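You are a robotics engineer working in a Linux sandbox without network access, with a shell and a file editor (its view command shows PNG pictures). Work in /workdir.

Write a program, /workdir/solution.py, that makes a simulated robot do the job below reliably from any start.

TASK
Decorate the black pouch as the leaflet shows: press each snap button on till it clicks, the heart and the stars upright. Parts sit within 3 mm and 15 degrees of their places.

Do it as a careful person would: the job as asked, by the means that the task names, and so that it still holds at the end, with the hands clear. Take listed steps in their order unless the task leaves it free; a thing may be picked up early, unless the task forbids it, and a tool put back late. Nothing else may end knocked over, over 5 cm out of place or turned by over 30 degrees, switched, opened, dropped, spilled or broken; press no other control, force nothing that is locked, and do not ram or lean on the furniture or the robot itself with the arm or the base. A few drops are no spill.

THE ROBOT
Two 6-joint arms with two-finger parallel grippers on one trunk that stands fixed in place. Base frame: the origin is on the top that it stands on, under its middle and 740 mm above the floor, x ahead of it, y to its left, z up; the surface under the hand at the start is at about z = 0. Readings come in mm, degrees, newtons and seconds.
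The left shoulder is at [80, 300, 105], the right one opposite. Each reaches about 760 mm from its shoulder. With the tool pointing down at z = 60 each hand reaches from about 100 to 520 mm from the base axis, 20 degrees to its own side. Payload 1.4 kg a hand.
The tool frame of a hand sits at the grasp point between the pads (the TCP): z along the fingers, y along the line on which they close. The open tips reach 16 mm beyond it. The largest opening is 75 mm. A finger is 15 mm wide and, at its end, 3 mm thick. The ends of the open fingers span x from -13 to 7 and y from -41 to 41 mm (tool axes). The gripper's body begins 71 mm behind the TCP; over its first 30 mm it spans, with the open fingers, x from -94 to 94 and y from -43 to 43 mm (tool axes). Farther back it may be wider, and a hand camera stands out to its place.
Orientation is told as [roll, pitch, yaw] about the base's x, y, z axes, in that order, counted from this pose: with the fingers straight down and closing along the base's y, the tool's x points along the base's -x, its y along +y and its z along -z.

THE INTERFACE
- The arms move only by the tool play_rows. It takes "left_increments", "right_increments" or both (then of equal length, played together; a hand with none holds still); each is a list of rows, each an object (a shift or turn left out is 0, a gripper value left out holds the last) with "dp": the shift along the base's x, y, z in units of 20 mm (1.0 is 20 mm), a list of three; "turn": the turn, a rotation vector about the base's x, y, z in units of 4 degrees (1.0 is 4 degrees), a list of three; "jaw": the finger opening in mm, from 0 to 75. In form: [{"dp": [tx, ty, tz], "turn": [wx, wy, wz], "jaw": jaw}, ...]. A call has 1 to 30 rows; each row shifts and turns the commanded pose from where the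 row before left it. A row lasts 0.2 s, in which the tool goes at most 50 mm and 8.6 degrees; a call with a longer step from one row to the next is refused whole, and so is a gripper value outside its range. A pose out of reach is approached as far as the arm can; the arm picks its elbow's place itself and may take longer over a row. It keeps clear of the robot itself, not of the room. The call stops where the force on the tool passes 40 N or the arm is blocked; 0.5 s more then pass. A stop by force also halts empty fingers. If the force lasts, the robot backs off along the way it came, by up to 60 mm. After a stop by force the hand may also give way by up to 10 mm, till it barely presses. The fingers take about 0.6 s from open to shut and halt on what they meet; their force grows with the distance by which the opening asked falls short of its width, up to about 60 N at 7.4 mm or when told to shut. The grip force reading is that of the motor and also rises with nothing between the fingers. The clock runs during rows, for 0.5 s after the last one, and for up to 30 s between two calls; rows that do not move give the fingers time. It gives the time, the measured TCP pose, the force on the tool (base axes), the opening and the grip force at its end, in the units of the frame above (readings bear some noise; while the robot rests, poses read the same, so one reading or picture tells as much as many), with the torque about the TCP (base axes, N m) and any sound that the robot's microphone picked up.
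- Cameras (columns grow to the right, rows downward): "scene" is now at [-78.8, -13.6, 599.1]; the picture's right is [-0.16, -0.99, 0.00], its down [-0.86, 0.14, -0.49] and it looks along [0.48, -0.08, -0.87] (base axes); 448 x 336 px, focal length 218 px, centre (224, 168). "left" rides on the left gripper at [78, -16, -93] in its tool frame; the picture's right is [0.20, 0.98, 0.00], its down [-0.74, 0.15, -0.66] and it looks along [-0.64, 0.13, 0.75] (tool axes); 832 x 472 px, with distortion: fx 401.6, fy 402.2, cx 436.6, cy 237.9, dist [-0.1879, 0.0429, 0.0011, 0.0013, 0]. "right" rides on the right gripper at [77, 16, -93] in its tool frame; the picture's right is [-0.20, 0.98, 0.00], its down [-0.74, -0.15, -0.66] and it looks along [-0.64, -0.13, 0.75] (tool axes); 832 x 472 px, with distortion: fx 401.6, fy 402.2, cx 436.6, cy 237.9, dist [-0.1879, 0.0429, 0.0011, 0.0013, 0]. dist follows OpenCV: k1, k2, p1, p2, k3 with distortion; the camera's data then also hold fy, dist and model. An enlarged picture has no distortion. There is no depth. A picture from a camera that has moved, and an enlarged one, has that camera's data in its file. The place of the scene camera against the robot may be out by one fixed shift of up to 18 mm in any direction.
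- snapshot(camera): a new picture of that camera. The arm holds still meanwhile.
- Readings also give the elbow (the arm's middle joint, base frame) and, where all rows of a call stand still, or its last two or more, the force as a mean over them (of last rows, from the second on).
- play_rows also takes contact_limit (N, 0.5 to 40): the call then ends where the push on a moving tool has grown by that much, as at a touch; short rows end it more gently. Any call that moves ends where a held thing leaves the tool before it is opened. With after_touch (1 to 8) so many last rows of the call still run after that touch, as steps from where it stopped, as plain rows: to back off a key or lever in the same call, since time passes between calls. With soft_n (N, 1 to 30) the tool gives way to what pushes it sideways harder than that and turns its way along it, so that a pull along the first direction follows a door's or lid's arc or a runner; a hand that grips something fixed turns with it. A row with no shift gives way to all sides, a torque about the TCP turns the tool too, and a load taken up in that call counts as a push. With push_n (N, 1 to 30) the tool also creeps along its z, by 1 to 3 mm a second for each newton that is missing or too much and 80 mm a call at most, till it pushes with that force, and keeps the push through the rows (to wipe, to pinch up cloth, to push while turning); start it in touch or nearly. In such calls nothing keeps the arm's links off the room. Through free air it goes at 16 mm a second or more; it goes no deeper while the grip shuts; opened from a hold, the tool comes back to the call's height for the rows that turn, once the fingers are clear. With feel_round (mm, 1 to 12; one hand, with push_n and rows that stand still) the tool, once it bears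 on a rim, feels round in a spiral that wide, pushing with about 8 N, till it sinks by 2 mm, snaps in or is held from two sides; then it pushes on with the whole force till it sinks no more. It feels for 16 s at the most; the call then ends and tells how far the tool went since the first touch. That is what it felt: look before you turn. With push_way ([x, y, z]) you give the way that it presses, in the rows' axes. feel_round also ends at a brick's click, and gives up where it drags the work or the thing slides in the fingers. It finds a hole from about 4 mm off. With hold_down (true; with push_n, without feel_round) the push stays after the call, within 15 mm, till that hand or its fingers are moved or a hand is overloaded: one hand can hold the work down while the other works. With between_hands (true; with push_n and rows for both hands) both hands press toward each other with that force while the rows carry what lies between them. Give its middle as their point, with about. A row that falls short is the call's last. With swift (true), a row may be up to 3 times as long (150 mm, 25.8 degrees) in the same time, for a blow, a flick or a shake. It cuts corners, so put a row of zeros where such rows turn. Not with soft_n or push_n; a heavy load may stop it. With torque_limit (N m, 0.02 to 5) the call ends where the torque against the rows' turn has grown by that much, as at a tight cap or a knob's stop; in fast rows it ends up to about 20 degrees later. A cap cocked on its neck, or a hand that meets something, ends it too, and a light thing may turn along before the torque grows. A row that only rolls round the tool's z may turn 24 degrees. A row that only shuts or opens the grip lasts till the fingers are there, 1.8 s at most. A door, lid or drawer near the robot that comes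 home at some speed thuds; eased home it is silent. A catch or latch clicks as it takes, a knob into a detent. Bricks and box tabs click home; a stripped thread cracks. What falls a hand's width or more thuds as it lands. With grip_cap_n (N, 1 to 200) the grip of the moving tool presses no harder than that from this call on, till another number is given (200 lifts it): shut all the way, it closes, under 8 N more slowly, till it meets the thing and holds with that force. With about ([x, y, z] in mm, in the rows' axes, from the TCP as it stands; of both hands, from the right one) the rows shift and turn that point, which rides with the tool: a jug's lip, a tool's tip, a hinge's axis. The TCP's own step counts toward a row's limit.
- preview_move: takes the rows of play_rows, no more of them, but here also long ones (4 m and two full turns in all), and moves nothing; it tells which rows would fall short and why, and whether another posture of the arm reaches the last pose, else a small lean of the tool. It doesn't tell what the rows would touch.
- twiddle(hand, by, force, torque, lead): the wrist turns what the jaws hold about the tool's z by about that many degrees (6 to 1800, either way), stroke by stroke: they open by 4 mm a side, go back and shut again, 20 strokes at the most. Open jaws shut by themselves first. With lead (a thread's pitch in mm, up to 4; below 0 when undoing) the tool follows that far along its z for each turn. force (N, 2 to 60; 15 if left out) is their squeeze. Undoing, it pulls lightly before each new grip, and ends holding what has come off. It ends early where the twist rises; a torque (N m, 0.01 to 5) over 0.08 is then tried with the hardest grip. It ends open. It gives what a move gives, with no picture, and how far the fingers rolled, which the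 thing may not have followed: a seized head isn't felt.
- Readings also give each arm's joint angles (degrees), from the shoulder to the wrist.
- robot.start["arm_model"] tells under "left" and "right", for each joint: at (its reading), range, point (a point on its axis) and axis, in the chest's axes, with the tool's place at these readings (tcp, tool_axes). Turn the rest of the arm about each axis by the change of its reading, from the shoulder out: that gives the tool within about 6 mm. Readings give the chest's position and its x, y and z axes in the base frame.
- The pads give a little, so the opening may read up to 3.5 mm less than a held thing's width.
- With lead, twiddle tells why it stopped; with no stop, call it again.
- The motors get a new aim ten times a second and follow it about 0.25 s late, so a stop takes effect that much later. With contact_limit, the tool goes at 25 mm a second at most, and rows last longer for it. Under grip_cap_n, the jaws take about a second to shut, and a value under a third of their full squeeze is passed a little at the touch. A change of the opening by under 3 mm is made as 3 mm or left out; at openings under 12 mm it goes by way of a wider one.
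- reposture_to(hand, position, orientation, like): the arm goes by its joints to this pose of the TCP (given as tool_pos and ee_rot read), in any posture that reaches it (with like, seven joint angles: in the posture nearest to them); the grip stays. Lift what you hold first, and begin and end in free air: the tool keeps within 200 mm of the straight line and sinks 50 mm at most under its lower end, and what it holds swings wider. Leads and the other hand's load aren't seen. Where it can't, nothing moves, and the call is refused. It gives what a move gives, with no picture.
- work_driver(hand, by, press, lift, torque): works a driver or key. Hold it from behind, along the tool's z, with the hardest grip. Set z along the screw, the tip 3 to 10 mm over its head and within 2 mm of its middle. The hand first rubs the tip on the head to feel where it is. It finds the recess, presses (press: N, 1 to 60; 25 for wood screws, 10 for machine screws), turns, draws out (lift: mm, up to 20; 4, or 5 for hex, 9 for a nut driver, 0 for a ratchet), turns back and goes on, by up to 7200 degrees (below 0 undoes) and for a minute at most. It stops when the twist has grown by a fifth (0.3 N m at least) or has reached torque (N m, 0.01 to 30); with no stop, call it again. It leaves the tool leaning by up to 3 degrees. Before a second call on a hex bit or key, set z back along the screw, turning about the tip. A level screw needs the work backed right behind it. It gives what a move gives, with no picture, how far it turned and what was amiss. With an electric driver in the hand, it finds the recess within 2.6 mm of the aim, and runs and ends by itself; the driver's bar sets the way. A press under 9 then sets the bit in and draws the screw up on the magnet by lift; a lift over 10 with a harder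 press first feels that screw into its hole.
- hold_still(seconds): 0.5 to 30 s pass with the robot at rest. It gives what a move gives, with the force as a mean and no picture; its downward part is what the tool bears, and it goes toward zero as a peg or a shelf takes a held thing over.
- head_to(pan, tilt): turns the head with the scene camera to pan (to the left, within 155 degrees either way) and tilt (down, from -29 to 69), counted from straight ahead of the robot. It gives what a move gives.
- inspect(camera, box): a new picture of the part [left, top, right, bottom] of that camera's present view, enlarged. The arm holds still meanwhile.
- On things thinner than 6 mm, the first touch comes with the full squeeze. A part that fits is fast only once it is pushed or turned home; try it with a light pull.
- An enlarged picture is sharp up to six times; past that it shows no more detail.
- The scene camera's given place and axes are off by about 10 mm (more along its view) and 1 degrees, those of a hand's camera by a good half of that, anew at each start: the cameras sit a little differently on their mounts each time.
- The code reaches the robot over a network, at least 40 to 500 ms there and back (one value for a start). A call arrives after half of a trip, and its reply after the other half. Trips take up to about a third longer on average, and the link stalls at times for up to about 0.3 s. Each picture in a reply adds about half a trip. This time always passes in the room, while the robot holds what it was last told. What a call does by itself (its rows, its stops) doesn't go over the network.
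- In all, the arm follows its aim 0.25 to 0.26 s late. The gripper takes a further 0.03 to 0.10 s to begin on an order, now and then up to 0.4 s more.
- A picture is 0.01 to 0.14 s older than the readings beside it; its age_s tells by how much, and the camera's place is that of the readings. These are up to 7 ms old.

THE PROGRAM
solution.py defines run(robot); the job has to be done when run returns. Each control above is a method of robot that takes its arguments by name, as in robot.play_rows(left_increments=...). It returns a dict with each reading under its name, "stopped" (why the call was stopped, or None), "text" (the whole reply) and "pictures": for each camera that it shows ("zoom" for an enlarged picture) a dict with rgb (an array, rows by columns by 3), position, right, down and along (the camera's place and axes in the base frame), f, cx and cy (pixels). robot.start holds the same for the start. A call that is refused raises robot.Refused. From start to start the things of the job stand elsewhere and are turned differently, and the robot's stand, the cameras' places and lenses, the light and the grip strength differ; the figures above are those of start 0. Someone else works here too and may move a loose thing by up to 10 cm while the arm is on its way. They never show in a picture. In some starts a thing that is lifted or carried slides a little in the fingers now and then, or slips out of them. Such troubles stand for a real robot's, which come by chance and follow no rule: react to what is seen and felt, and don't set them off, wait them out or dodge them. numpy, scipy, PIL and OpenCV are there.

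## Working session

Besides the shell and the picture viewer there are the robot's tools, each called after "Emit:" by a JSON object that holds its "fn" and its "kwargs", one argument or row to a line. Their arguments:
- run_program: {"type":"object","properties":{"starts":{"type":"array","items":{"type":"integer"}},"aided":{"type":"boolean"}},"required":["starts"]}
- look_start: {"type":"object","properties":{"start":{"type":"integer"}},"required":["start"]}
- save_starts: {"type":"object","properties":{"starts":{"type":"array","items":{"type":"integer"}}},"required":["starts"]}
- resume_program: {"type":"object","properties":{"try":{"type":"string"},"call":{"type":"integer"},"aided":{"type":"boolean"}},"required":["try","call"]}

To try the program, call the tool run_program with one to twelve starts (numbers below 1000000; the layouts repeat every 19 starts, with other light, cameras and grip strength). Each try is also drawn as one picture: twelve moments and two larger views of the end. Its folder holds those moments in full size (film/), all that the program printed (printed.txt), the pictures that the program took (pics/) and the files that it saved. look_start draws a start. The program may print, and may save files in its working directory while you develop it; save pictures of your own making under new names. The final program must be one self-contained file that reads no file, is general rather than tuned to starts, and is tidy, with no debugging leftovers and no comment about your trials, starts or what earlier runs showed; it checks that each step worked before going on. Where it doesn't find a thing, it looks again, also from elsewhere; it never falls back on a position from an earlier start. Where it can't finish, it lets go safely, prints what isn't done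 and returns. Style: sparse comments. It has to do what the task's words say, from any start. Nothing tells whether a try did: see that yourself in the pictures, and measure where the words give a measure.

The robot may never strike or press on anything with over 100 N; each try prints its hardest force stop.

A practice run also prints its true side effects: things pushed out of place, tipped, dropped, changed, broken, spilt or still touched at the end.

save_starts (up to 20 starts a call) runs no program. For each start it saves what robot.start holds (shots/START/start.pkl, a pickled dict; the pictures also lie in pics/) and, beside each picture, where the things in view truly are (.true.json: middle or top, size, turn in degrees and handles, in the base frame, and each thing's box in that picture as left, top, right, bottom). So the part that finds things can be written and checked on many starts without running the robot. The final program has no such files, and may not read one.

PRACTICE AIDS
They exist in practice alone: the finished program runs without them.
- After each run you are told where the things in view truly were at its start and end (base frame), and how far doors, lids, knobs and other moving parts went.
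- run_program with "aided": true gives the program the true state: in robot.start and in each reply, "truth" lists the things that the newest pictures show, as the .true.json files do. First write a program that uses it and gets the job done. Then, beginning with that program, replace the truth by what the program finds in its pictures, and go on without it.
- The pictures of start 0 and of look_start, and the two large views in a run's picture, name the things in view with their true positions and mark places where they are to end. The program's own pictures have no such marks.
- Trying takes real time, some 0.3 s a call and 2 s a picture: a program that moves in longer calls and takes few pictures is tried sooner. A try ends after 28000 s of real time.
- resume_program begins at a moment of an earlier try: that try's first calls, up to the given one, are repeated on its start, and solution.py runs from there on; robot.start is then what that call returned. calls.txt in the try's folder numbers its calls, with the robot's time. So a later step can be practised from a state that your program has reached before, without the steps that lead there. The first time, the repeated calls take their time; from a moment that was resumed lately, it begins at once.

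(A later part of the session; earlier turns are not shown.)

```bash
cd /workdir && cat src/i_job.py
```

```text
# ---------------------------------------------------------------- the job

Lead = namedtuple("Lead", "likeness kind place from_scene")


class Job:
    def __init__(self, robot):
        self.link, self.room = Link(robot), Room()
        self.arms = [Arm(self.link, self.room, hand) for hand in SIDE]
        self.lens = View(robot.start["pictures"]["scene"])
        self.balance = mat_balance(self.lens, self.lens.pose, grid((110, 0), (60, 200), 8, 0).reshape(-1, 3))
        self.ready = []
        self.active = None
        self.pouch, self.pouch_key = None, 0
        self.seated, self.doubts = {}, []
        self.leads = []
        self.relays, self.tried = 0, []
        self.note_arms()

    # ---- the two arms

    def note_arms(self):
        for arm, other in zip(self.arms, self.arms[::-1]):
            arm.neighbour = skeleton(other.hand, other.joints_now() if other.home is None else other.joints(other.standing(other.home)))

    def choose_home(self, arm, azimuths):
        """A place out of the way, as early in the list as the wall allows."""
        for azimuth in azimuths:
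            stance = np.array([azimuth * SIDE[arm.hand], 230 if abs(azimuth) > 40 else 200, 125, 0, 0, 0])
            goal = arm.standing(stance)
            if arm.strain(goal) < 8 and arm.route(goal)[1] < 8:
                return stance
        return np.array([arm.joints_now()[0], 200, 130, 0, 0, 0])

    def use(self, arm):
        """Make way for an arm, or with None for the scene camera."""
        if self.active not in (None, arm):
            self.active.travel(self.active.standing(self.active.home))
        self.active = arm
        if arm and arm not in self.ready:
            self.find_fingers(arm)
            self.ready.append(arm)
            if self.pouch is not None and self.visit_pouch(arm, [self.pouch[:3, 3]]):
                self.circle_pouch(arm)

    def find_fingers(self, arm):
        """Find where the camera truly sits on the hand, and its colour cast, over bare mat."""
        choices = []
        for azimuth in range(-75, 76, 15):
            for radius in (240, 290, 340):
                pose = arm.standing([azimuth, radius, 85, 0, 0, 0])
                bare = min(self.room.at(self.room.open, apply(pose, (-50, y, 0))) for y in (-55, 0, 55))
                choices.append((arm.strain(pose, 75) + (60 - min(bare, 60)) + abs(azimuth) / 50, pose))
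        best = 0.0, None
        for _, pose in sorted(choices, key=lambda choice: choice[0])[:12:2]:
            arm.travel(pose, jaw=75)
            tool = inv(arm.eye_read)
            view = arm.zoom(apply(tool, (0, 0, 8)), 34)
            tool, share = fit_fingers(view, tool, arm.gap())
            note('fingers', h=arm.hand, tool=tool, share=share)
            if share > best[0]:
                best = share, tool
                arm.balance = mat_balance(view, arm.camera(), apply(frame(pose[:3, :3], pose[:3, 3] * [1, 1, 0]), grid((-40, 0), (40, 40), 4, 0)).reshape(-1, 3))
            if share > 0.93:
                break
        if best[0] < 0.6:
            raise Setback(f"the {arm.hand} camera doesn't show the fingertips clearly")
        arm.eye = inv(best[1])

    # ---- looking from the head

    def scene(self, pan, tilt, zoom=1.0):
        self.link.call("head_to", pan=pan, tilt=tilt)
        middle = self.lens.size / 2
        view = self.link.picture("scene", None if zoom == 1 else np.r_[middle - middle / zoom, middle + middle / zoom])
        self.room.add(view, self.balance, robot_mask(view, {arm.hand: arm.joints_now() for arm in self.arms}))
        note('scene', J={arm.hand: arm.joints_now() for arm in self.arms}, zoom=zoom)
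        return view

    def begin(self):
        """Map the table, park the arms and find the pouch."""
        for arm in self.arms:
            arm.home, self.active = None, arm
            arm.travel(arm.standing([np.clip(arm.joints_now()[0], -20, 20), 200, 130, 0, 0, 0]))
            self.note_arms()
        for tilt, pans in ((52, (25, -25)), (52, (0, 60, -60)), (38, (0, 45, -45))):
            for pan in pans:
                self.scene(pan, tilt)
            if self.room.find_bounds():
                break
        for arm in self.arms:
            self.active = arm
            arm.home = self.choose_home(arm, (130, 110, 90, 70, 50, 20, 0, -15) if self.room.wall else ())
            arm.travel(arm.standing(arm.home))
            self.note_arms()
        self.active = None
        self.survey()
        for place in self.room.dark_places():
            arm = self.nearest_arm(place)
            self.use(arm)
            if self.visit_pouch(arm, [place]):
                return self.circle_pouch(arm)
        raise Setback("the pouch isn't to be seen")

    def survey(self):
        self.use(None)
        self.leads = [lead for lead in self.leads if not lead.from_scene]
        for pan, tilt in ((55, 46), (0, 62), (-55, 46)):
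            view = self.scene(pan, tilt, 2.0)
            self.add_leads(view, view.pose, self.balance, True)
        self.room.find_bounds()

    def add_leads(self, view, camera, balance, from_scene):
        for kind, place, likeness, mat in spot_buttons(view, camera, balance):
            on_pouch = self.pouch is not None and beyond_pouch(self.pouch, place) < 15
            likeness *= 0.15 + 0.85 * max(mat, 0.5 * on_pouch)
            higher = on_plane(frame(None, camera[:3, 3]), place - camera[:3, 3], SOCKET_TOP + 7)
            if likeness > 0.1 and self.room.open_table(place) and not self.is_seated(kind, higher, 16):
                self.leads.append(Lead(likeness, kind, place, from_scene))

    def is_seated(self, kind, place, radius):
        """Whether what is seen at a place may be a button that is on the pouch already."""
        return any(norm((apply(self.pouch, SOCKETS[step]) - place)[:2]) < radius * (1.5 if STEPS[step][0] == kind else 1)
                   for step in self.seated)

    # ---- the pouch

    def look_from(self, arm, place, height, rolls=(0, 35, -35, 70, -70, 105, -105), backs=(12,)):
        """The cost and the best pose for looking at a place."""
        azimuth = heading(place - foot(arm.hand))
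        best = 3 * BARRED, None
        for back in backs:
            for roll in rolls:
                for tilt in (0, -12, -24, 12, 24):
                    rot = rz(azimuth + roll) @ ry(tilt) @ DOWN
                    pose = frame(rot, place * [1, 1, 0] + rz(azimuth + roll)[:, 0] * (back + 0.9 * height * np.tan(np.radians(tilt))) + height * UP)
                    cost = arm.strain(pose, 75) + abs(roll) / 60 + abs(tilt) / 10 + abs(back - backs[0]) / 15
                    best = min(best, (cost, pose), key=lambda choice: choice[0])
            if best[0] < 6:
                break
        return best

    def find_pouch(self, arm, view, seated, middle):
        """The camera's pose in the pouch's frame and the sockets' shares, or None."""
        camera = arm.camera()
        fits = [search_pouch(view, camera, arm.balance, middle, 210, seated)]
        if self.pouch is not None:
            fits.append(fit_pouch(view, inv(self.pouch) @ camera, seated))
        quality, pose, shares = fit_pouch(view, max(fits, key=lambda fit: fit[0])[1], seated)
        note('pouch', h=arm.hand, q=quality, pose=pose, seated=dict(seated), cam=camera, shares=shares)
        unmoved = self.pouch is not None and norm(twist(inv(self.pouch) @ camera @ inv(pose))) < 6
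        return (pose, shares) if quality > (2.8 if unmoved else 3.8) else None

    def see_pouch(self, arm, middle=None):
        """Measure the pouch from where the hand is; gives the picture, or None."""
        view = arm.look()
        middle = self.pouch[:2, 3] if middle is None else middle
        found = self.find_pouch(arm, view, self.seated, middle)
        if found is None:
            return None
        seen = arm.camera() @ inv(found[0])
        first = not any(flat for *_, flat, _ in arm.sights)
        if not first and (norm((seen - self.pouch)[:2, 3]) > 14 or abs(turn_of(seen @ inv(self.pouch))[2]) > 5):
            self.pouch_key += 1
        tie = middle if first and norm(seen[:2, 3] - middle) < 45 else None
        arm.learn(inv(found[0]), ("pouch", self.pouch_key), True, tie)
        self.pouch = arm.camera() @ inv(found[0])
        return view

    def visit_pouch(self, arm, places):
        """Go and look for the pouch at some places."""
        for place in places:
            for rolls in ((0, 35, -35, 70, -70, 105, -105), (60, -60, 90, -90)):
                cost, pose = self.look_from(arm, place, 90, rolls, (0, -50, -100, -150, -200))
                if cost < BARRED:
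                    arm.travel(pose, jaw=None if arm.width else 75)
                    if self.see_pouch(arm, place[:2]):
                        return True
        return False

    def circle_pouch(self, arm):
        """See the pouch from both sides, which shows an arm its errors."""
        for rolls in ((45, 25, 65), (-45, -25, -65)):
            cost, pose = self.look_from(arm, self.pouch[:3, 3], 70, rolls, (0, -50, -100))
            if cost < 20:
                arm.travel(pose)
                self.see_pouch(arm)

    def regain_pouch(self, arm):
        if not self.visit_pouch(arm, [self.pouch[:3, 3]]):
            self.survey()
            self.use(arm)
            if not self.visit_pouch(arm, self.room.dark_places()):
                raise Setback("the pouch isn't to be seen")

    # ---- finding a button

    def nearest_arm(self, place):
        choices = [(self.look_from(arm, place, TRAVEL, backs=(12, -30, -80))[0] + norm((place - foot(arm.hand))[:2]) / 100
                    + 2 * (arm is not self.active) + arm.reluctance() / 4, arm) for arm in self.arms]
        return min(choices, key=lambda choice: choice[0])[1]

    def floor_at(self, place):
        return 14.0 * (beyond_pouch(self.pouch, place) < 0)

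    def measure(self, arm, kind, place):
        """The pose of a button of that kind near a place that the hand's camera sees, or None."""
        camera = arm.camera()
        view = arm.zoom(apply(inv(camera), place), 26)
        hues, image = hue_map(view, arm.balance), chroma_map(view, kind)
        scale = view.f[0] / apply(inv(camera), place)[2]
        masks = []
        for strict in (False, True)[:1 + (kind == "star")]:
            labels, largest = patches(colour_map(hues, kind, strict), 2.5 * scale)
            masks += [labels == k for k in largest[:2] if 30 < (labels == k).sum() / scale ** 2 < 900]
        best = 0.0, None
        for tipped in (False, True):
            for mask in masks:
                pose, quality = measure_button(view, image, mask, SHAPES[kind], camera, self.floor_at(place), tipped)
                if abs(wrap(np.median(wrap(hues[0][mask] - COLOURS[kind][0])))) < 0.65 * COLOURS[kind][1]:
                    best = max(best, (quality - 0.03 * tipped, pose), key=lambda fit: fit[0])
            if best[0] > 0.84:
                break
        note('measure', h=arm.hand, kind=kind, q=best[0], pose=best[1], cam=camera, balance=arm.balance, place=place)
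        if best[0] < 0.68:
            return None
        return camera @ (stud_side(view, best[1]) if kind == "star" else best[1])

    def examine(self, arm, kind, place, from_scene=False):
        """Go and look for a loose button near a place. Gives its pose, or None."""
        self.use(arm)
        for _ in range(2):
            cost, pose = self.look_from(arm, place, TRAVEL, backs=(12, -30, -80))
            if cost >= BARRED:
                return None
            arm.travel(pose, jaw=75)
            view, camera = arm.look(), arm.camera()
            before = len(self.leads)
            self.add_leads(view, camera, arm.balance, False)
            near = [lead for lead in self.leads[before:] if lead.kind == kind and norm((lead.place - place)[:2]) < 70]
            if not near:
                return None
            spot = max(near, key=lambda lead: lead.likeness - norm((lead.place - place)[:2]) / 100).place
            button = self.measure(arm, kind, spot)
            if button is not None:
                if self.is_seated(kind, button[:3, 3], 9):
                    return None
                local = inv(camera) @ button
                if lean_of(button) < 25 and abs(button[2, 3]) < 7:
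                    arm.learn(local, object(), False, place if from_scene and norm((spot - place)[:2]) < 40 else None)
                return arm.camera() @ local
            if norm((spot - place)[:2]) < 22:
                return None
            place, from_scene = spot, False
        return None

    def leads_for(self, kind):
        """The places where a button may be, the likeliest first."""
        taken = [max((lead for lead in self.leads if lead.kind == other), key=lambda lead: lead.likeness, default=None)
                 for other in COLOURS if other not in (kind, "star")]

        def worth(lead):
            claimed = any(other and 0.5 < other.likeness and norm(other.place - lead.place) < 14 for other in taken)
            return (lead.likeness + 0.3 * lead.from_scene) * (0.4 if claimed else 1)

        return sorted((lead for lead in self.leads if lead.kind == kind), key=worth, reverse=True)

    def expect(self, kind, place):
        self.leads.append(Lead(4.0, kind, np.r_[place[:2], 10.0], False))

    def forget(self, kind, place, radius):
        self.leads = [lead for lead in self.leads if kind not in (None, lead.kind) or norm((lead.place - place)[:2]) > radius]

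    def sweep(self):
        """Look over the table with the hands' cameras, a picture at each turn."""
        for arm in sorted(self.arms, key=lambda arm: arm is not self.active):
            for azimuth, radius, roll in ((75, 215, 0), (25, 215, 0), (-25, 215, 0), (-70, 215, 0), (40, 230, 100), (40, 230, -100), (-40, 230, -100), (110, 215, 0)):
                pose = arm.standing([azimuth * SIDE[arm.hand], radius, 135, 0, 0, roll * SIDE[arm.hand]])
                if arm.strain(pose, 75) < 20 and arm.route(pose)[1] < 20:
                    self.use(arm)
                    arm.travel(pose, jaw=0)
                    self.add_leads(arm.look(), arm.camera(), arm.balance, False)
                    yield

    def searches(self):
        """Look further and further; at each turn, the least likeness that is worth a closer look."""
        yield 0.3
        self.survey()
        yield 0.3
        for _ in self.sweep():
            yield 0.3
        yield 0.0

    def locate(self, kind):
        """Find a loose button. Gives the arm that is over it and its pose."""
        for least in self.searches():
            for _ in range(6):
                leads = [lead for lead in self.leads_for(kind) if lead.likeness > least]
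                if not leads:
                    break
                arm = self.nearest_arm(leads[0].place)
                try:
                    button = self.examine(arm, kind, leads[0].place, leads[0].from_scene)
                finally:
                    self.forget(kind, leads[0].place, 30)
< truncated lines 308-368 >
...(3, 3, 3, 8, 8, 8), 4)
        if arm.held is None:
            raise Setback(f"the {kind} button has slipped")

    def take(self, arm, kind, button, grasp, width):
        self.tried.append(button @ grasp)
        arm.travel(button @ grasp @ frame(None, (0, 0, -22)), jaw=width + OPENING)
        for back, search in ((19, 7), (0, 3), (0, 3), (0, 3)):
            if back == 0:
                arm.glide(button @ grasp @ frame(None, (0, 0, -2.5)))
            free = arm.reach(button @ grasp @ frame(None, (0, 0, -back)), 2.0 if back else 0.9)
            held = self.refit(arm, kind, inv(arm.pose()) @ button, (4, 4, 4, 1.5, 1.5, 4), search)
            if held is None or norm(turn_of(inv(button) @ arm.pose() @ held)) > 25:
                raise Setback(f"the {kind} button doesn't lie as it did")
            button = arm.pose() @ held
            miss = (held @ grasp)[:3, 3]
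            if (np.abs(miss) < (2.0, 2.5, 1.4 if free else 3.0)).all():
                break
            if not free and miss[2] > 5:
                raise Setback(f"the {arm.hand} hand has met something")
        else:
            raise Setback(f"the fingers don't get round the {kind} button")
        arm.trim(miss[1])
        held, arm.width = inv(arm.pose()) @ button, width
        arm.jaw(0)
        note('shut', miss=miss, gap=arm.gap(), held=held)
        if not width - 4.5 < arm.gap() < width + 2.5:
            arm.let_go()
            raise Setback(f"the fingers didn't shut on the {kind} button")
        self.forget(kind, button[:3, 3], 50)
        self.forget(None, button[:3, 3], 18)
        arm.held = held
        arm.glide(shifted(arm.pose(), 14 * UP))
        self.check_hold(arm, kind)

    def fetch(self, step):
        """Find a step's button and pick it up. Gives the arm that holds it."""
        kind = STEPS[step][0]
        arm, button = self.locate(kind)
        for _ in range(3):
            taker, grasp, width = self.choose_grasp(step, button)
            if taker is arm:
                self.take(arm, kind, button, grasp, width)
                return arm
            arm, button = taker, self.examine(taker, kind, apply(button, SHAPES[kind].middle))
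            if button is None:
                break
        raise Setback(f"the {kind} button isn't where it was")

    # ---- putting it down

    def bare_spots(self, arm):
        """Places on the mat near an arm that have room round them."""
        room = self.room
        return [spot for spot in room.cells[::7, ::7].reshape(-1, 3) if room.at(room.open, spot) > 40
                and norm(spot - foot(arm.hand)) < 520 and room.at(room.table, spot) and room.open_table(spot)
                and all(norm((lead.place - spot)[:2]) > 50 for lead in self.leads if lead.likeness > 0.5)
                and beyond_pouch(self.pouch, spot) > 40]

    def put_away(self, arm, kind):
        """Put down what the fingers hold, however it sits in them."""
        choices = []
        for spot in self.bare_spots(arm):
            pose = frame(rz(heading(spot - foot(arm.hand))) @ DOWN, spot + (TIP + 20) * UP)
            choices.append((arm.strain(pose) + norm(spot - arm.pose()[:3, 3]) / 100 - min(self.room.at(self.room.open, spot), 80) / 20, pose))
        cost, pose = min(choices, key=lambda choice: choice[0], default=(BARRED, None))
        if cost > BARRED / 2:
            raise Setback(f"there is no room to put the {kind} button down")
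        arm.travel(pose)
        arm.glide(pose)
        arm.push(2, 10)
        self.expect(kind, pose[:3, 3])
        arm.let_go()

    def set_down(self, arm, step):
        """Put the held button on the bare mat, as upright as may be, where it is handier."""
        kind, held, width = STEPS[step][0], arm.held, arm.width
        lean = angle(held[:3, 2], -UP)
        spots = self.bare_spots(arm)
        finishers = []
        for other in self.arms:
            for price, grasp, wide, name in grasps(kind, resting(kind, rx(-HEART_LEAN * (kind == "heart")), np.zeros(3)), 0):
                if name[1] in (-18, 0, 18) and all(name != f[4] or other is not f[1] for f in finishers):
                    finishers.append((price + best_seat(other, step, inv(grasp), wide, self.pouch, self.seated)[0], other, grasp, wide, name))
        _, other, grasp, wide, _ = min(finishers, key=lambda finisher: finisher[0])
        spots.sort(key=lambda spot: max(abs(norm(spot - foot(a.hand)) - 300) for a in (arm, other)) - 0.7 * min(self.room.at(self.room.open, spot), 110))
        period = SHAPES[kind].period or 18
        best = (3 * BARRED,)
        for spot in spots[:14]:
            after = [other.strain(tool, wide + OPENING) + abs(other.joints(tool)[5]) / 50 if other.joints(tool) is not None else BARRED
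                     for tool in (resting(kind, rz(spin), spot) @ grasp for spin in SPINS)]
            for slant in {min(lean, most) for most in (25, 33, 41)}:
                for spin in SPINS:
                    rot = rz(spin) @ DOWN @ align(turn(unit(np.cross(-UP, held[:3, 2])) * slant) @ -UP, -UP)
                    button = resting(kind, rot @ held[:3, :3], spot)
                    tool = button @ inv(held)
                    cost = arm.strain(tool, width + 7) + 0.5 * (lean - slant)
                    if cost < min(best[0], BARRED):
                        turned = round(heading(button[:3, 0]) / 18)
                        cost += arm.strain(arm.raised(tool), width) + abs(arm.joints(tool)[5]) / 80 - 0.05 * min(self.room.at(self.room.open, spot), 90)
                        cost += min(after[(turned + k) % len(SPINS)] for k in range(0, len(SPINS), period // 18)) / (1 if lean < 60 else 20)
                        best = min(best, (cost, button), key=lambda choice: choice[0])
        self.relays += 1
        if best[0] >= 2 * BARRED:
            return self.put_away(arm, kind)
        tool, spot = best[1] @ inv(held), apply(best[1], SHAPES[kind].middle)
        note('relay', kind=kind, h=arm.hand, button=best[1], cost=best[0], lean=lean)
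        arm.travel(tool)
        self.check_hold(arm, kind)
        tool = resting(kind, (tool @ arm.held)[:3, :3], spot) @ inv(arm.held)
        arm.glide(shifted(tool, 9 * UP))
        arm.push(2, 8)
        self.expect(kind, spot)
        arm.let_go()

    # ---- pressing it on

    def seat_for(self, arm, step):
        """The best seat for the held button, or None if it had better be taken anew."""
        low = apply(inv(arm.held), fingertips(arm.gap()))[:, 2].min()
        if angle(arm.held[:3, 2], -UP) > 36 or low < 0:
            return None
        cost, seat = best_seat(arm, step, arm.held, arm.width, self.pouch, self.seated)
        return seat if cost < min(self.relay_price() + 5, BARRED) else None

    def hover(self, arm, step, seat):
        """Bring the held button over its socket and measure both. Gives the seat, or None as seat_for does."""
        for _ in range(5):
            if seat is None:
                seat = self.seat_for(arm, step)
                if seat is None:
                    return None
                arm.travel(self.pouch @ seat @ inv(arm.held))
            base = self.pouch @ seat @ inv(arm.held)
            arm.creep(base, 19, 1.5, 3)
            if not self.see_pouch(arm):
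                self.regain_pouch(arm)
                seat = None
                continue
            self.check_hold(arm, STEPS[step][0])
            goal = self.pouch @ seat @ inv(arm.held)
            off, turned = norm((goal - base)[:3, 3]), norm(turn_of(goal @ inv(base)))
            if off > 25 or turned > 12 or arm.strain(goal, arm.gap()) >= BARRED or self.seat_for(arm, step) is None:
                seat = None
            elif off < 8 and turned < 6:
                return seat
        raise Setback(f"the {STEPS[step][0]} button doesn't come to rest over its socket")

    def push_in(self, arm, base, forces):
        """Lower the stud on to the socket and push till it snaps, which it tells; the hand ends unloaded."""
        snaps = self.link.snaps
        arm.creep(base, 2.5, 0.4)
        arm.trim((inv(arm.pose()) @ shifted(base, 2.5 * UP))[1, 3])
        note('aimed', miss=inv(base) @ arm.pose())
        for force in forces:
            if self.link.snaps == snaps:
                arm.push(force, 8)
                note('push', force=force, text=self.link.state['text'], z=(arm.pose() - base)[2, 3], F=arm.reading('wrist_force'))
        arm.push(1, 10)
        return self.link.snaps > snaps

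    def stud_depth(self, arm, step):
        """How far the stud seems to be from the level of the socket's top along the line of sight, or None."""
        found = self.find_pouch(arm, arm.look(), self.seated, self.pouch[:2, 3])
        held = self.refit(arm, STEPS[step][0], arm.held, (3, 3, 3, 8, 8, 8), 4)
        if found is None or held is None:
            return None
        tool, arm.held = found[0] @ inv(arm.eye), held
        sight = unit((held - arm.eye)[:3, 3])
        note('touch', stud=inv(frame(None, SOCKETS[step])) @ tool @ held, deeper=(SOCKET_TOP - (tool @ held)[2, 3]) / (tool[:3, :3] @ sight)[2])
        return (SOCKET_TOP - (tool @ held)[2, 3]) / (tool[:3, :3] @ sight)[2]

    def lift_off(self, arm, step):
        """Lift the button after a push that didn't snap. False if the pouch comes along."""
        arm.play([{}])
        arm.reach(shifted(arm.pose(), 12 * UP), 3.0)
        depth = self.stud_depth(arm, step)
        return depth is None or depth > 3

    def press(self, arm, step):
        """Press the held button on. False if it has to be taken anew."""
        seat, deeper = None, 0.0
        for attempt, aside in enumerate(((0, 0), (0, 0), (0, 0), (0, 1.5), (0, -1.5))):
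            seat = self.hover(arm, step, seat)
            if seat is None:
                return False
            stud = shifted(arm.held, deeper * unit((arm.held - arm.eye)[:3, 3]) + (*aside, 0))
            note('attempt', deeper=deeper)
            snaps, stuck = self.link.snaps, False
            try:
                if not self.push_in(arm, self.pouch @ seat @ inv(stud), (14, 24 if attempt < 2 else 30)):
                    # The stud rests on the socket's top, which tells how far from the camera it truly is.
                    deeper = np.clip(self.stud_depth(arm, step) or deeper, -6, 6)
                    stuck = not self.lift_off(arm, step)
                if stuck:
                    arm.push(24, 10)
                    arm.push(1, 10)
            finally:
                self.pouch_key += 1
                if stuck or self.link.snaps > snaps:
                    self.seated[step] = heading(seat[:3, 0])
            if step in self.seated:
                note('snapped', step=step, held=arm.held, eye=arm.eye, spin=self.seated[step])
                return True
        return False

    def confirm(self, arm, step):
        """See that a button that snapped has stayed on, in its place and upright."""
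        kind, view = STEPS[step][0], self.see_pouch(arm)
        seat = self.pouch @ seated_pose(step, self.seated[step])
        button = self.refit(arm, kind, inv(arm.pose()) @ seat, (1.5, 1.5, 1.5, 2, 2, 8), 3) if view else None
        note('confirm', step=step, kind=kind, seat=seat, button=None if button is None else arm.pose() @ button, cam=inv(self.pouch) @ arm.camera())
        if button is not None:
            off = inv(seat) @ arm.pose() @ button
            self.seated[step] += heading(off[:3, 0]) * (SHAPES[kind] is not ROUND)
            if norm(off[:2, 3]) < 3 and abs(wrap(self.seated[step], SHAPES[kind].period or 1)) < 15:
                return
        elif view:
            others = {other: spin for other, spin in self.seated.items() if other != step}
            found = self.find_pouch(arm, view, others, self.pouch[:2, 3])
            if found and found[1][step] > 0.75:
                self.seated = others
                self.expect(kind, seat[:3, 3])
                raise Setback(f"the {kind} button didn't stay on")
        self.doubts.append(step)

    # ---- the whole

    def holder(self):
        return next((arm for arm in self.arms if arm.width), None)

    def do_step(self, step):
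        while step not in self.seated:
            if self.relays > 7:
                raise Setback(f"the {STEPS[step][0]} button doesn't go on")
            arm = self.holder() or self.fetch(step)
            self.use(arm)
            if arm.held is None:
                self.put_away(arm, STEPS[step][0])
            elif not self.press(arm, step):
                self.set_down(arm, step)
        if self.holder():
            self.holder().let_go()
        self.confirm(self.active, step)

    def recover(self, step):
        """Get the working hand clear after a setback, and see whether it still holds its button."""
        arm = self.active
        if arm is None:
            return
        arm.setbacks += 1
        if arm.width and step in self.seated:
            arm.push(1, 10)
            return arm.let_go()
        if arm.width:
            arm.jaw(0)
            if arm.gap() < 5:
                self.expect(STEPS[step][0], arm.pose()[:3, 3])
                arm.held = arm.width = None
        if arm.pose()[2, 3] < 45:
            arm.back_off()
        arm.rise()

    def insist(self, action, step):
        """Do something, trying again after setbacks."""
        for _ in range(12):
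            try:
                return action()
            except TROUBLES as trouble:
                reason = trouble
                note('setback', text=traceback.format_exc() if not isinstance(trouble, Setback) else str(trouble), step=step)
            with suppress(*TROUBLES):
                self.recover(step)
        raise Setback(reason)

    def decorate(self):
        self.insist(self.begin, 0)
        for step in range(len(STEPS)):
            self.relays, self.tried = 0, []
            for arm in self.arms:
                arm.setbacks = 0
            self.insist(lambda: self.do_step(step), step)

    def finish(self):
        """Leave nothing in the hands, park them and say what isn't done."""
        left = [step for step in range(len(STEPS)) if step not in self.seated]
        step = left[0] if left else len(STEPS) - 1
        with suppress(Setback):
            self.insist(lambda: self.holder() and self.put_away(self.holder(), STEPS[step][0]), step)
        if all(arm.home is not None for arm in self.arms):
            with suppress(Setback):
                self.insist(lambda: self.use(None), step)
        for step in left:
            print(f"Not done: the {STEPS[step][0]} button is not on.")
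        for step in self.doubts:
            print(f"The {STEPS[step][0]} button snapped in, but no picture confirmed its place and turn.")
        if not left:
            print("All ten buttons snapped in.")


def run(robot):
    job = Job(robot)
    try:
        job.decorate()
    except Setback as setback:
        print(f"Stopped: {setback}.")
    job.finish()
```

```bash
cd /workdir && sed -n 300,372p src/i_job.py
```

```text
                leads = [lead for lead in self.leads_for(kind) if lead.likeness > least]
                if not leads:
                    break
                arm = self.nearest_arm(leads[0].place)
                try:
                    button = self.examine(arm, kind, leads[0].place, leads[0].from_scene)
                finally:
                    self.forget(kind, leads[0].place, 30)
                if button is not None:
                    self.forget(kind, button[:3, 3], 30)
                    self.expect(kind, apply(button, SHAPES[kind].middle))
                    return arm, button
        raise Setback(f"no loose {kind} button is to be seen")

    # ---- taking it

    def choose_grasp(self, step, button):
        """The arm, the tool's pose in the button's frame and the width that suit the whole step best."""
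        kind = STEPS[step][0]
        place = apply(button, SHAPES[kind].middle)
        things = [(lead.place, 13) for lead in self.leads if lead.likeness > 0.5 and 24 < norm((lead.place - place)[:2]) < 70]
        things += [(apply(self.pouch, SOCKETS[k]), 13) for k in self.seated]
        floor = apply(button, SHAPES[kind].hull)[:, 2].min()
        best, onward = (3 * BARRED,), {}
        for arm in self.arms:
            for price, grasp, width, name in grasps(kind, button, floor):
                tool = button @ grasp
                cost = price + arm.strain(tool, width + OPENING) + 1.5 * (arm is not self.active)
                if cost >= BARRED or cost + arm.reluctance() >= best[0]:
                    continue
                cost += arm.strain(tool @ frame(None, (0, 0, -22)), width + OPENING) + crowding(tool, width + OPENING, things)
                cost += (arm.joints(tool)[5] / 80) ** 2 + 6 * sum(norm(turn_of(tool @ inv(old))) < 25 for old in self.tried)
                if floor < 6:
                    cost += squeeze(self.room.at(self.room.wide_open, apply(tool, fingertips(width + OPENING))).min(), 14)
                if (arm, name) not in onward:
                    lean = angle(grasp[:3, 2], -UP)
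                    direct = best_seat(arm, step, inv(grasp), width, self.pouch, self.seated)[0] if lean < 30 else BARRED
                    onward[arm, name] = min(direct, self.relay_price() + 0.6 * max(0, lean - 30))
                if cost < BARRED:
                    best = min(best, (cost + onward[arm, name] + arm.reluctance(), arm, grasp, width), key=lambda choice: choice[0])
        if len(best) == 1:
            raise Setback(f"no hand can get at the {kind} button")
        note('grasp', kind=kind, cost=best[0], h=best[1].hand, grasp=best[2], button=button)
        return best[1:]

    def relay_price(self):
        return 22.0 + 15 * self.relays

    def refit(self, arm, kind, held, spread, search):
        """Measure a button anew, from its pose in the tool's frame; None if it isn't there."""
        tool = inv(arm.eye)
        view = arm.zoom(apply(tool @ held, SHAPES[kind].middle), 19 + search)
        image, fits = chroma_map(view, kind), []
        for wider in (1, 2):
            pose, share = fit_button(view, image, SHAPES[kind], tool @ held, np.array(spread) * wider, (tool, arm.gap()),
                                     (2.5,) * wider + (2, 1.5, 1, 0.6, 0.5), search * wider)
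            pose, share = fit_button(view, image, SHAPES[kind], pose, spread, (tool, arm.gap()), (1, 0.6, 0.5), 0.4)
            fits.append((share, pose))
            if share > 0.82:
                break
        share, pose = max(fits, key=lambda fit: fit[0])
        note('fit', h=arm.hand, kind=kind, pose=pose, prior=tool @ held, q=share, fingers=(tool, arm.gap()), cam=arm.camera(), spread=spread, search=search)
        if share < 0.62:
            return None
        return arm.eye @ (stud_side(view, pose) if kind == "star" else pose)

    def check_hold(self, arm, kind):
        """Measure how the held button sits in the fingers now."""
        arm.held = self.refit(arm, kind, arm.held, (3, 3, 3, 8, 8, 8), 4)
        if arm.held is None:
            raise Setback(f"the {kind} button has slipped")

    def take(self, arm, kind, button, grasp, width):
```

```bash
cd /workdir && cat src/g_arm.py src/h_plan.py
```

```text
# ---------------------------------------------------------------- an arm with its camera

TRAVEL = 64.0
BARRED = 100.0


class Setback(Exception):
    """A step didn't go as it should; it may be tried again."""


TROUBLES = (Setback, ValueError, cv2.error)


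def stance_of(hand, q):
    """Azimuth and radius of the hand's root, height of the TCP, pitch, sway and roll."""
    *_, root, tool = links(hand, q)
    return np.array([q[0], norm((root - foot(hand))[:2]), tool[2, 3], q[1:4].sum() - 180, q[4], q[5]])


def stance_pose(hand, stance):
    azimuth, radius, height, pitch, sway, roll = stance
    rot = rz(azimuth) @ ry(pitch) @ rx(sway) @ rz(roll) @ DOWN
    place = foot(hand) + rz(azimuth)[:, 0] * radius + rot @ TCP
    return frame(rot, (*place[:2], height))


def detours(a, b):
    """Ways from one stance to another, the plainest first."""
    yield [a, b]
    height = max(a[2], b[2], TRAVEL)
    for radius in (260, 220, 300, 190):
        for ease in (1, 0):
            drawn = [np.array([s[0], radius, height, 0, 0, s[5] * ease]) for s in (a, b)]
            yield [a, (drawn[0] + drawn[1]) / 2, b]
            yield [a, *drawn, b]
    chance = np.random.default_rng(0)
    for _ in range(200):
        aside = chance.normal(0, [22, 50, 15, 8, 4, 20])
        aside[2] = abs(aside[2])
        yield [a, a + aside, b + aside, b]
        yield [a, (a + b) / 2 + aside, b]


def stances_along(stances):
    for a, b in zip(stances, stances[1:]):
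        yield from np.linspace(a, b, 4 + int((np.abs(b - a) / [3, 15, 15, 6, 6, 10]).max()))


def between(a, b, t):
    return frame(turn(t * turn_of(b @ inv(a))) @ a[:3, :3], a[:3, 3] + t * (b[:3, 3] - a[:3, 3]))


def rows_along(poses):
    return [{"dp": ((b[:3, 3] - a[:3, 3]) / 20).tolist(), "turn": (turn_of(b @ inv(a)) / 4).tolist()}
            for a, b in zip(poses, poses[1:])]


def squeeze(room, ample, most=10):
    """A cost that grows as some room shrinks from ample to none."""
    return BARRED - room if room < 0 else most * max(0.0, 1 - room / ample) ** 2


class Link:
    """The robot and its latest readings."""

    def __init__(self, robot):
        self.robot, self.state = robot, robot.start
        self.snaps = 0

    def call(self, control, **arguments):
        try:
            self.state = getattr(self.robot, control)(**arguments)
        except self.robot.Refused as refusal:
            raise Setback(f"a move was refused: {refusal}") from None
        self.snaps += "snap" in str(self.state.get("heard"))
        return self.state

    def picture(self, camera, box=None):
        if box is None:
            return View(self.robot.snapshot(camera=camera)["pictures"][camera])
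        return View(self.robot.inspect(camera=camera, box=[int(v) for v in box])["pictures"]["zoom"])


class Arm:
    """Poses are true ones unless named read; the errors of the readings are learnt from what the camera sees."""

    def __init__(self, link, room, hand):
        self.link, self.room, self.hand = link, room, hand
        self.errors = np.zeros(8)
        self.sights = []
        self.lens = View(link.robot.start["pictures"][hand])
        self.eye = self.eye_read = inv(self.read()) @ self.lens.pose
        self.balance = np.ones(3)
        self.home = self.neighbour = None
        self.balks, self.setbacks = [], 0
        self.held = self.width = None

    def reading(self, name):
        return self.link.state[f"{self.hand}_{name}"]

    def gap(self):
        return self.reading("finger_gap")

    def read(self):
        rot = Rotation.from_euler("xyz", self.reading("ee_rot"), degrees=True).as_matrix()
        return frame(rot @ DOWN, self.reading("tool_pos"))

    def true(self, q, errors=None):
        errors = self.errors if errors is None else errors
        return shifted(tool_at(self.hand, q + errors[:6]), (*errors[6:], 0))

    def joints(self, pose):
        """What the joints read when the tool is truly at a pose."""
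        q = joints_for(self.hand, shifted(pose, (*-self.errors[6:], 0)))
        return None if q is None else q - self.errors[:6]

    def joints_now(self):
        azimuth, shoulder, _, elbow, wrist, sway, roll = self.reading("joint angles")
        q, side = joints_for(self.hand, self.read()), SIDE[self.hand]
        return np.array([-side * azimuth, shoulder, elbow, wrist, side * (sway - 90), side * roll]) if q is None else q

    def pose(self):
        return self.true(self.joints_now())

    def camera(self):
        return self.pose() @ self.eye

    def learn(self, thing, key, flat=False, place=None):
        """Note a thing's pose in the camera's frame: its origin is at the table's height, and it lies
        where it lay at other sights with that key, near the place where the scene camera saw it."""
        self.sights = self.sights[:4] + self.sights[4:][-30:] + [(self.joints_now(), self.eye @ thing, key, flat, place)]

        def misses(errors):
            out, last = [], {}
            for q, held, key, flat, place in self.sights:
                pose = self.true(q, errors) @ held
                before, last[key] = last.get(key, pose), pose
                out += [pose[2, 3] * (1 if flat else 0.6), *(pose - before)[:2, 3]]
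                if flat:
                    out += [*(pose[:2, 2] * 130), (pose[:3, 0] @ before[:3, 1]) * 130]
                if place is not None:
                    out += [*(pose[:2, 3] - place[:2]) * 0.25]
            return np.array(out)

        self.errors = settle(misses, self.errors, [1.5, 2, 2, 2, 2, 2, 12, 12], 1.2, 4)

    # ---- where it can go

    def strain(self, pose, gap=40.0):
        """How ill a pose suits the arm; BARRED or more if it can't or mustn't go there."""
        q = self.joints(pose)
        if q is None:
            return 3 * BARRED
        low, high = JOINT_RANGE[self.hand].T
        cost = squeeze(np.minimum(q - low, high - q).min() - 2, 6) + squeeze(q[2] - 30, 35) + squeeze(q[1] + 42, 8)
        if cost >= BARRED:
            return cost
        centres, radii = bulk(self.hand, q + self.errors[:6], gap)
        centres[:, :2] += self.errors[6:]
        heights, cluttered = (centres[:, 2] - radii)[:-4], (self.room.at(self.room.open, centres) < radii)[:-4]
        beside = norm(centres[:, None] - self.neighbour[0]) - self.neighbour[1]
        margin = max([-4.0] + [needed for balk, needed in self.balks if np.abs(q - balk).max() < 14])
        return (cost + squeeze(self_clearance(self.hand, q) - margin, 29, 48) + squeeze(self.room.clearance(centres, radii) - 4, 30)
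                + squeeze(heights.min() - 3, 20) + squeeze(heights[cluttered].min(initial=99) - 17, 31, 38)
                + squeeze((beside.min(1) - radii).min() - 25, 40))

    def reluctance(self):
        """A cost for an arm that keeps failing at the present step."""
        return 12.0 * max(0, self.setbacks - 1)

    def stance(self, pose):
        q = self.joints(pose)
        if q is None:
            raise Setback("a pose is out of reach")
        return stance_of(self.hand, q + self.errors[:6])

    def standing(self, stance):
        return shifted(stance_pose(self.hand, stance), (*self.errors[6:], 0))

    def raised(self, pose, height=TRAVEL):
        """A pose at least that high over the given one, drawn in or leant where the arm needs it."""
        if pose[2, 3] >= height:
            return pose
        out = unit((pose[:3, 3] - foot(self.hand)) * [1, 1, 0])
        choices = [(abs(inward) / 15 + abs(lean) / 4, frame(turn(lean * np.cross(out, UP)) @ pose[:3, :3], (*(pose[:2, 3] - inward * out[:2]), height)))
                   for inward in (0, 15, 30, -15) for lean in (0, 6, 12, -6)]
        if self.strain(choices[0][1]) < 3:
            return choices[0][1]
        return min(choices, key=lambda choice: choice[0] + self.strain(choice[1]))[1]

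    def route(self, goal):
        """The stances by which the hand gets to a goal, and the worst strain on the way beyond that of its ends."""
        ends = max(self.strain(self.pose(), self.gap()), self.strain(goal, self.gap()))
        best = np.inf, None
        for count, stances in enumerate(detours(self.stance(self.pose()), self.stance(goal))):
            worst = 0.0
            for stance in stances_along(stances):
                worst = max(worst, self.strain(self.standing(stance), self.gap()))
                if worst >= best[0] - 1:
                    break
            else:
                best = worst, stances
            if best[0] < ends + 3 or (count > 15 and best[0] < BARRED / 4):
                break
        return best[1], best[0] if best[0] > ends + 3 else 0.0

    # ---- moving

    def play(self, rows, **options):
        for k in range(0, len(rows), 30):
            snaps = self.link.snaps
            reply = self.link.call("play_rows", **{f"{self.hand}_increments": rows[k:k + 30]}, **options)
            if self.link.snaps > snaps and self.width and not options:
                raise Setback("the held button snapped in before or after the push")
            if reply["stopped"]:
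                raise Setback(f"the {self.hand} arm stopped: {reply['stopped']}")
            if "out of reach" in reply["text"]:
                q = self.joints_now()
                self.balks.append((q, min(self_clearance(self.hand, q) + 3, 20)))
                raise Setback(f"the {self.hand} arm fell short of a pose")

    def aims(self, path, step):
        """Read poses along path(t), t from 0 to 1, about step mm apart, easing in and out."""
        marks = [path(t) for t in np.linspace(0, 1, 13)]
        size = max(max(norm(b[:3, 3] - a[:3, 3]) / step, norm(turn_of(b @ inv(a))) / 7) for a, b in zip(marks, marks[1:]))
        count = max(1, int(np.ceil(12 * size)))
        weights = np.r_[0.4, np.ones(count), 0.4] if count > 2 else np.ones(count)
        joints = [self.joints(path(t)) for t in np.cumsum(weights) / weights.sum()]
        if any(q is None for q in joints):
            raise Setback("a pose is out of reach")
        return [tool_at(self.hand, q) for q in joints]

    def glide(self, goal, step=12.0):
        start = self.pose()
        self.play(rows_along([self.read()] + self.aims(lambda t: between(start, goal, t), step)) + [{}])

    def rise(self):
        if self.pose()[2, 3] < TRAVEL - 6:
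            self.glide(self.raised(self.pose()))

    def travel(self, goal, jaw=None):
        """Go over everything on the table to a goal, or to the travelling height above it."""
        self.rise()
        stances, worst = self.route(self.raised(goal))
        if worst >= BARRED:
            raise Setback(f"there is no clear way for the {self.hand} arm")
        poses = [self.read()]
        for a, b in zip(stances, stances[1:]):
            poses += self.aims(lambda t: self.standing(a + t * (b - a)), 32.0)
        rows = rows_along(poses) + [{}]
        if jaw is not None:
            rows[0]["jaw"] = float(jaw)
        self.play(rows)

    def reach(self, goal, near):
        """Go to a pose; False if the hand has come to rest on something instead."""
        for _ in range(5):
            self.glide(goal)
            if self.reading("wrist_force")[2] > 7 and goal[2, 3] < self.pose()[2, 3]:
                self.push(1, 6)
                return False
            if norm((goal - self.pose())[:3, 3]) < near:
                break
        return True

    def creep(self, base, height, near, tries=12):
        """Come down to a height over a pose, each joint from the same side every time, so that its slack is
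        the same; near is for the tool's x, since trim can see to its y."""
        goal = shifted(base, height * UP)
        low, high, q = self.joints(base), self.joints(shifted(base, 8 * UP)), self.joints(goal)
        if low is None or high is None or q is None:
            raise Setback("a pose is out of reach")
        back = np.sign(high - low) * np.clip(np.abs(high - low), 0.9, 3.0)
        back[[0, 4, 5]] = 0.7, -1.2, 1.5
        for k in range(tries):
            start, now = self.pose(), self.joints_now()
            aim = now + (q - now) * (0.7 if k > 1 else 1)
            lead = self.aims(lambda t: between(start, self.true(aim + back), t), 12.0)
            self.play(rows_along([self.read()] + lead + [tool_at(self.hand, aim + t * back) for t in (1, 0.5, 0.15, 0)]) + [{}])
            miss = np.abs((inv(self.pose()) @ goal)[:3, 3])
            if (miss < np.array([near * (1 + k / 8), 1.5, 1.2 + near])).all():
                return

    def trim(self, sideways, near=0.12):
        """Shift the fingers along their closing line by the roll alone, which has little slack."""
        goal = self.joints_now()[5] + np.degrees(-sideways / TCP[0])
        for _ in range(5):
            q = self.joints_now()
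            if abs(goal - q[5]) < np.degrees(near / TCP[0]):
                return
            self.play(rows_along([tool_at(self.hand, q), tool_at(self.hand, np.r_[q[:5], goal])]))

    def jaw(self, opening):
        self.play([{"jaw": float(opening)}, {}])

    def push(self, force, rows):
        self.play([{}] * rows, push_n=force, push_way=[0, 0, -1])

    def back_off(self):
        """Go straight back from what lies between the fingers."""
        goal = self.pose() @ frame(None, (0, 0, -20))
        self.glide(min(goal, shifted(self.pose(), 20 * UP), key=lambda pose: self.strain(pose, self.gap()) >= BARRED))

    def let_go(self):
        self.jaw(max(self.width, self.gap()) + 7)
        self.held = self.width = None
        self.back_off()

    # ---- seeing

    def look(self):
        return self.link.picture(self.hand)

    def zoom(self, point, half):
        """An enlarged picture round a point in the camera's frame, half mm high to each side."""
        lens = self.lens
        size = np.array([lens.size[0] / lens.size[1], 1]) * max(half * lens.f[0] / point[2], lens.size[1] / 12)
        size *= min(1, (lens.size[1] - 2) / 2 / size[1])
        middle = np.clip(lens.project(point), size, lens.size - size)
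        return self.link.picture(self.hand, np.r_[middle - size, middle + size])


# ---------------------------------------------------------------- choosing how to hold a button and where to take it

SPINS = range(0, 360, 18)
TILTS = (0, -9, 9, -18, 18, -27, 27, -35, 35, -42, 42)
OPENING = 13.0


def holds(kind):
    """Where the pads may meet a button: turn of their line, the point between them, the width there."""
    if kind == "heart":
        return [(spin, np.array([0, 5.5, 7.5]), 27.2) for spin in (90, 270)]
    if kind == "star":
        return [(spin + way, rz(spin) @ [0, 4.4, 7.5], 27.0) for spin in range(0, 360, 72) for way in (90, 270)]
    return [(spin, np.array([0, 0, 7.5]), 20.0) for spin in SPINS]


def fingertips(gap):
    return np.concatenate([finger(FINGER_END[:4], gap, side) for side in (-1, 1)])


def lean_of(pose):
    return angle(pose[:3, 2], UP)


def grasps(kind, button, floor):
    """The ways to take a button as it lies: (price, the tool in the button's frame, width, a name for like ways)."""
    upright = lean_of(button) < 35
    # Beside a round button the fingertips must stay above its socket; the others are wider than that.
    depth, lowest, weight = (11.5, 3.2, 0.25) if SHAPES[kind] is ROUND else (10.5, 1.8, 0.5)
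    for spin, middle, width in holds(kind):
        for tilt in TILTS if upright else range(-180, 180, 8):
            rot = rz(spin) @ ry(tilt) @ DOWN
            axes = button[:3, :3] @ rot
            slant, skew = angle(axes[:, 2], -UP), abs(angle(axes[:, 1], UP) - 90)
            if slant > 43 or skew > 24:
                continue
            grasp = frame(rot, middle - rot @ [np.clip(1 - tilt * upright / 9, -2.5, 2.5), 0, depth])
            tips = apply(grasp, fingertips(width + OPENING))
            back = max(0.0, (floor + lowest - 0.3 - apply(button, tips)[:, 2].min()) / -axes[2, 2])
            if upright:
                back = max(back, (lowest + 0.2 - tips[:, 2].min()) / -rot[2, 2])
            price = weight * back ** 2 + (skew / 7) ** 2 + (min(abs(tilt), 30) / 14) ** 2 + (slant / 25) ** 2
            yield price, grasp @ frame(None, (0, 0, -back)), width, (spin % (SHAPES[kind].period or 1), tilt, round(back))


def seats(step):
    """The button's poses on the pouch that will do, with the stud's end on top of the socket, and their prices."""
    kind = STEPS[step][0]
    spins = {"heart": (0, -5, 5), "star": range(0, 360, 72)}.get(kind, SPINS)
    return [(3.0 * (kind == "heart" and spin != 0), frame(rz(spin), SOCKETS[step])) for spin in spins]


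def crowding(tool, gap, things):
    """A cost for fingers that come near things, given as place and radius."""
    tips = apply(tool, np.r_[fingertips(gap), [(-11, s * (gap / 2 + 4), 6) for s in (-1, 1)]])
    room = min((norm((tips - place)[:, :2]).min() - radius for place, radius in things), default=99)
    return squeeze(max(room, 0), 7) + 5 * max(0, min(-room, 4))


def best_seat(arm, step, held, width, pouch, seated):
    """The cost and the seat that suit an arm best, with a button held at that pose in the tool's frame."""
    others = [(apply(pouch, SOCKETS[k]), 10 if SHAPES[STEPS[k][0]] is ROUND else 14) for k in seated]
    marks = apply(pouch, np.delete(SOCKETS, step, 0))
    best = 3 * BARRED, None
    for price, seat in seats(step):
        tool = pouch @ seat @ inv(held)
        cost = price + arm.strain(tool, width)
        if cost < min(best[0], BARRED):
            hover = shifted(tool, 20 * UP)
            ahead, aside, _ = apply(inv(hover), marks).T
            shown = (arm.lens.shows(arm.lens.project(apply(inv(hover @ arm.eye), marks)), 30) & (np.abs(aside) > -1.2 * ahead - 10)).sum()
            cost += (arm.strain(hover, width) + crowding(tool, width + 7, others) + 0.4 * (9 - shown)
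                     + (arm.joints(tool)[5] / 70) ** 2)
            best = min(best, (cost, seat), key=lambda choice: choice[0])
    return best


def resting(kind, rot, place):
    """A button's pose with its middle over a place and its lowest point on the table."""
    shape = SHAPES[kind]
    return frame(rot, (*(place - rot @ shape.middle)[:2], -(shape.hull @ rot[2]).min()))
```

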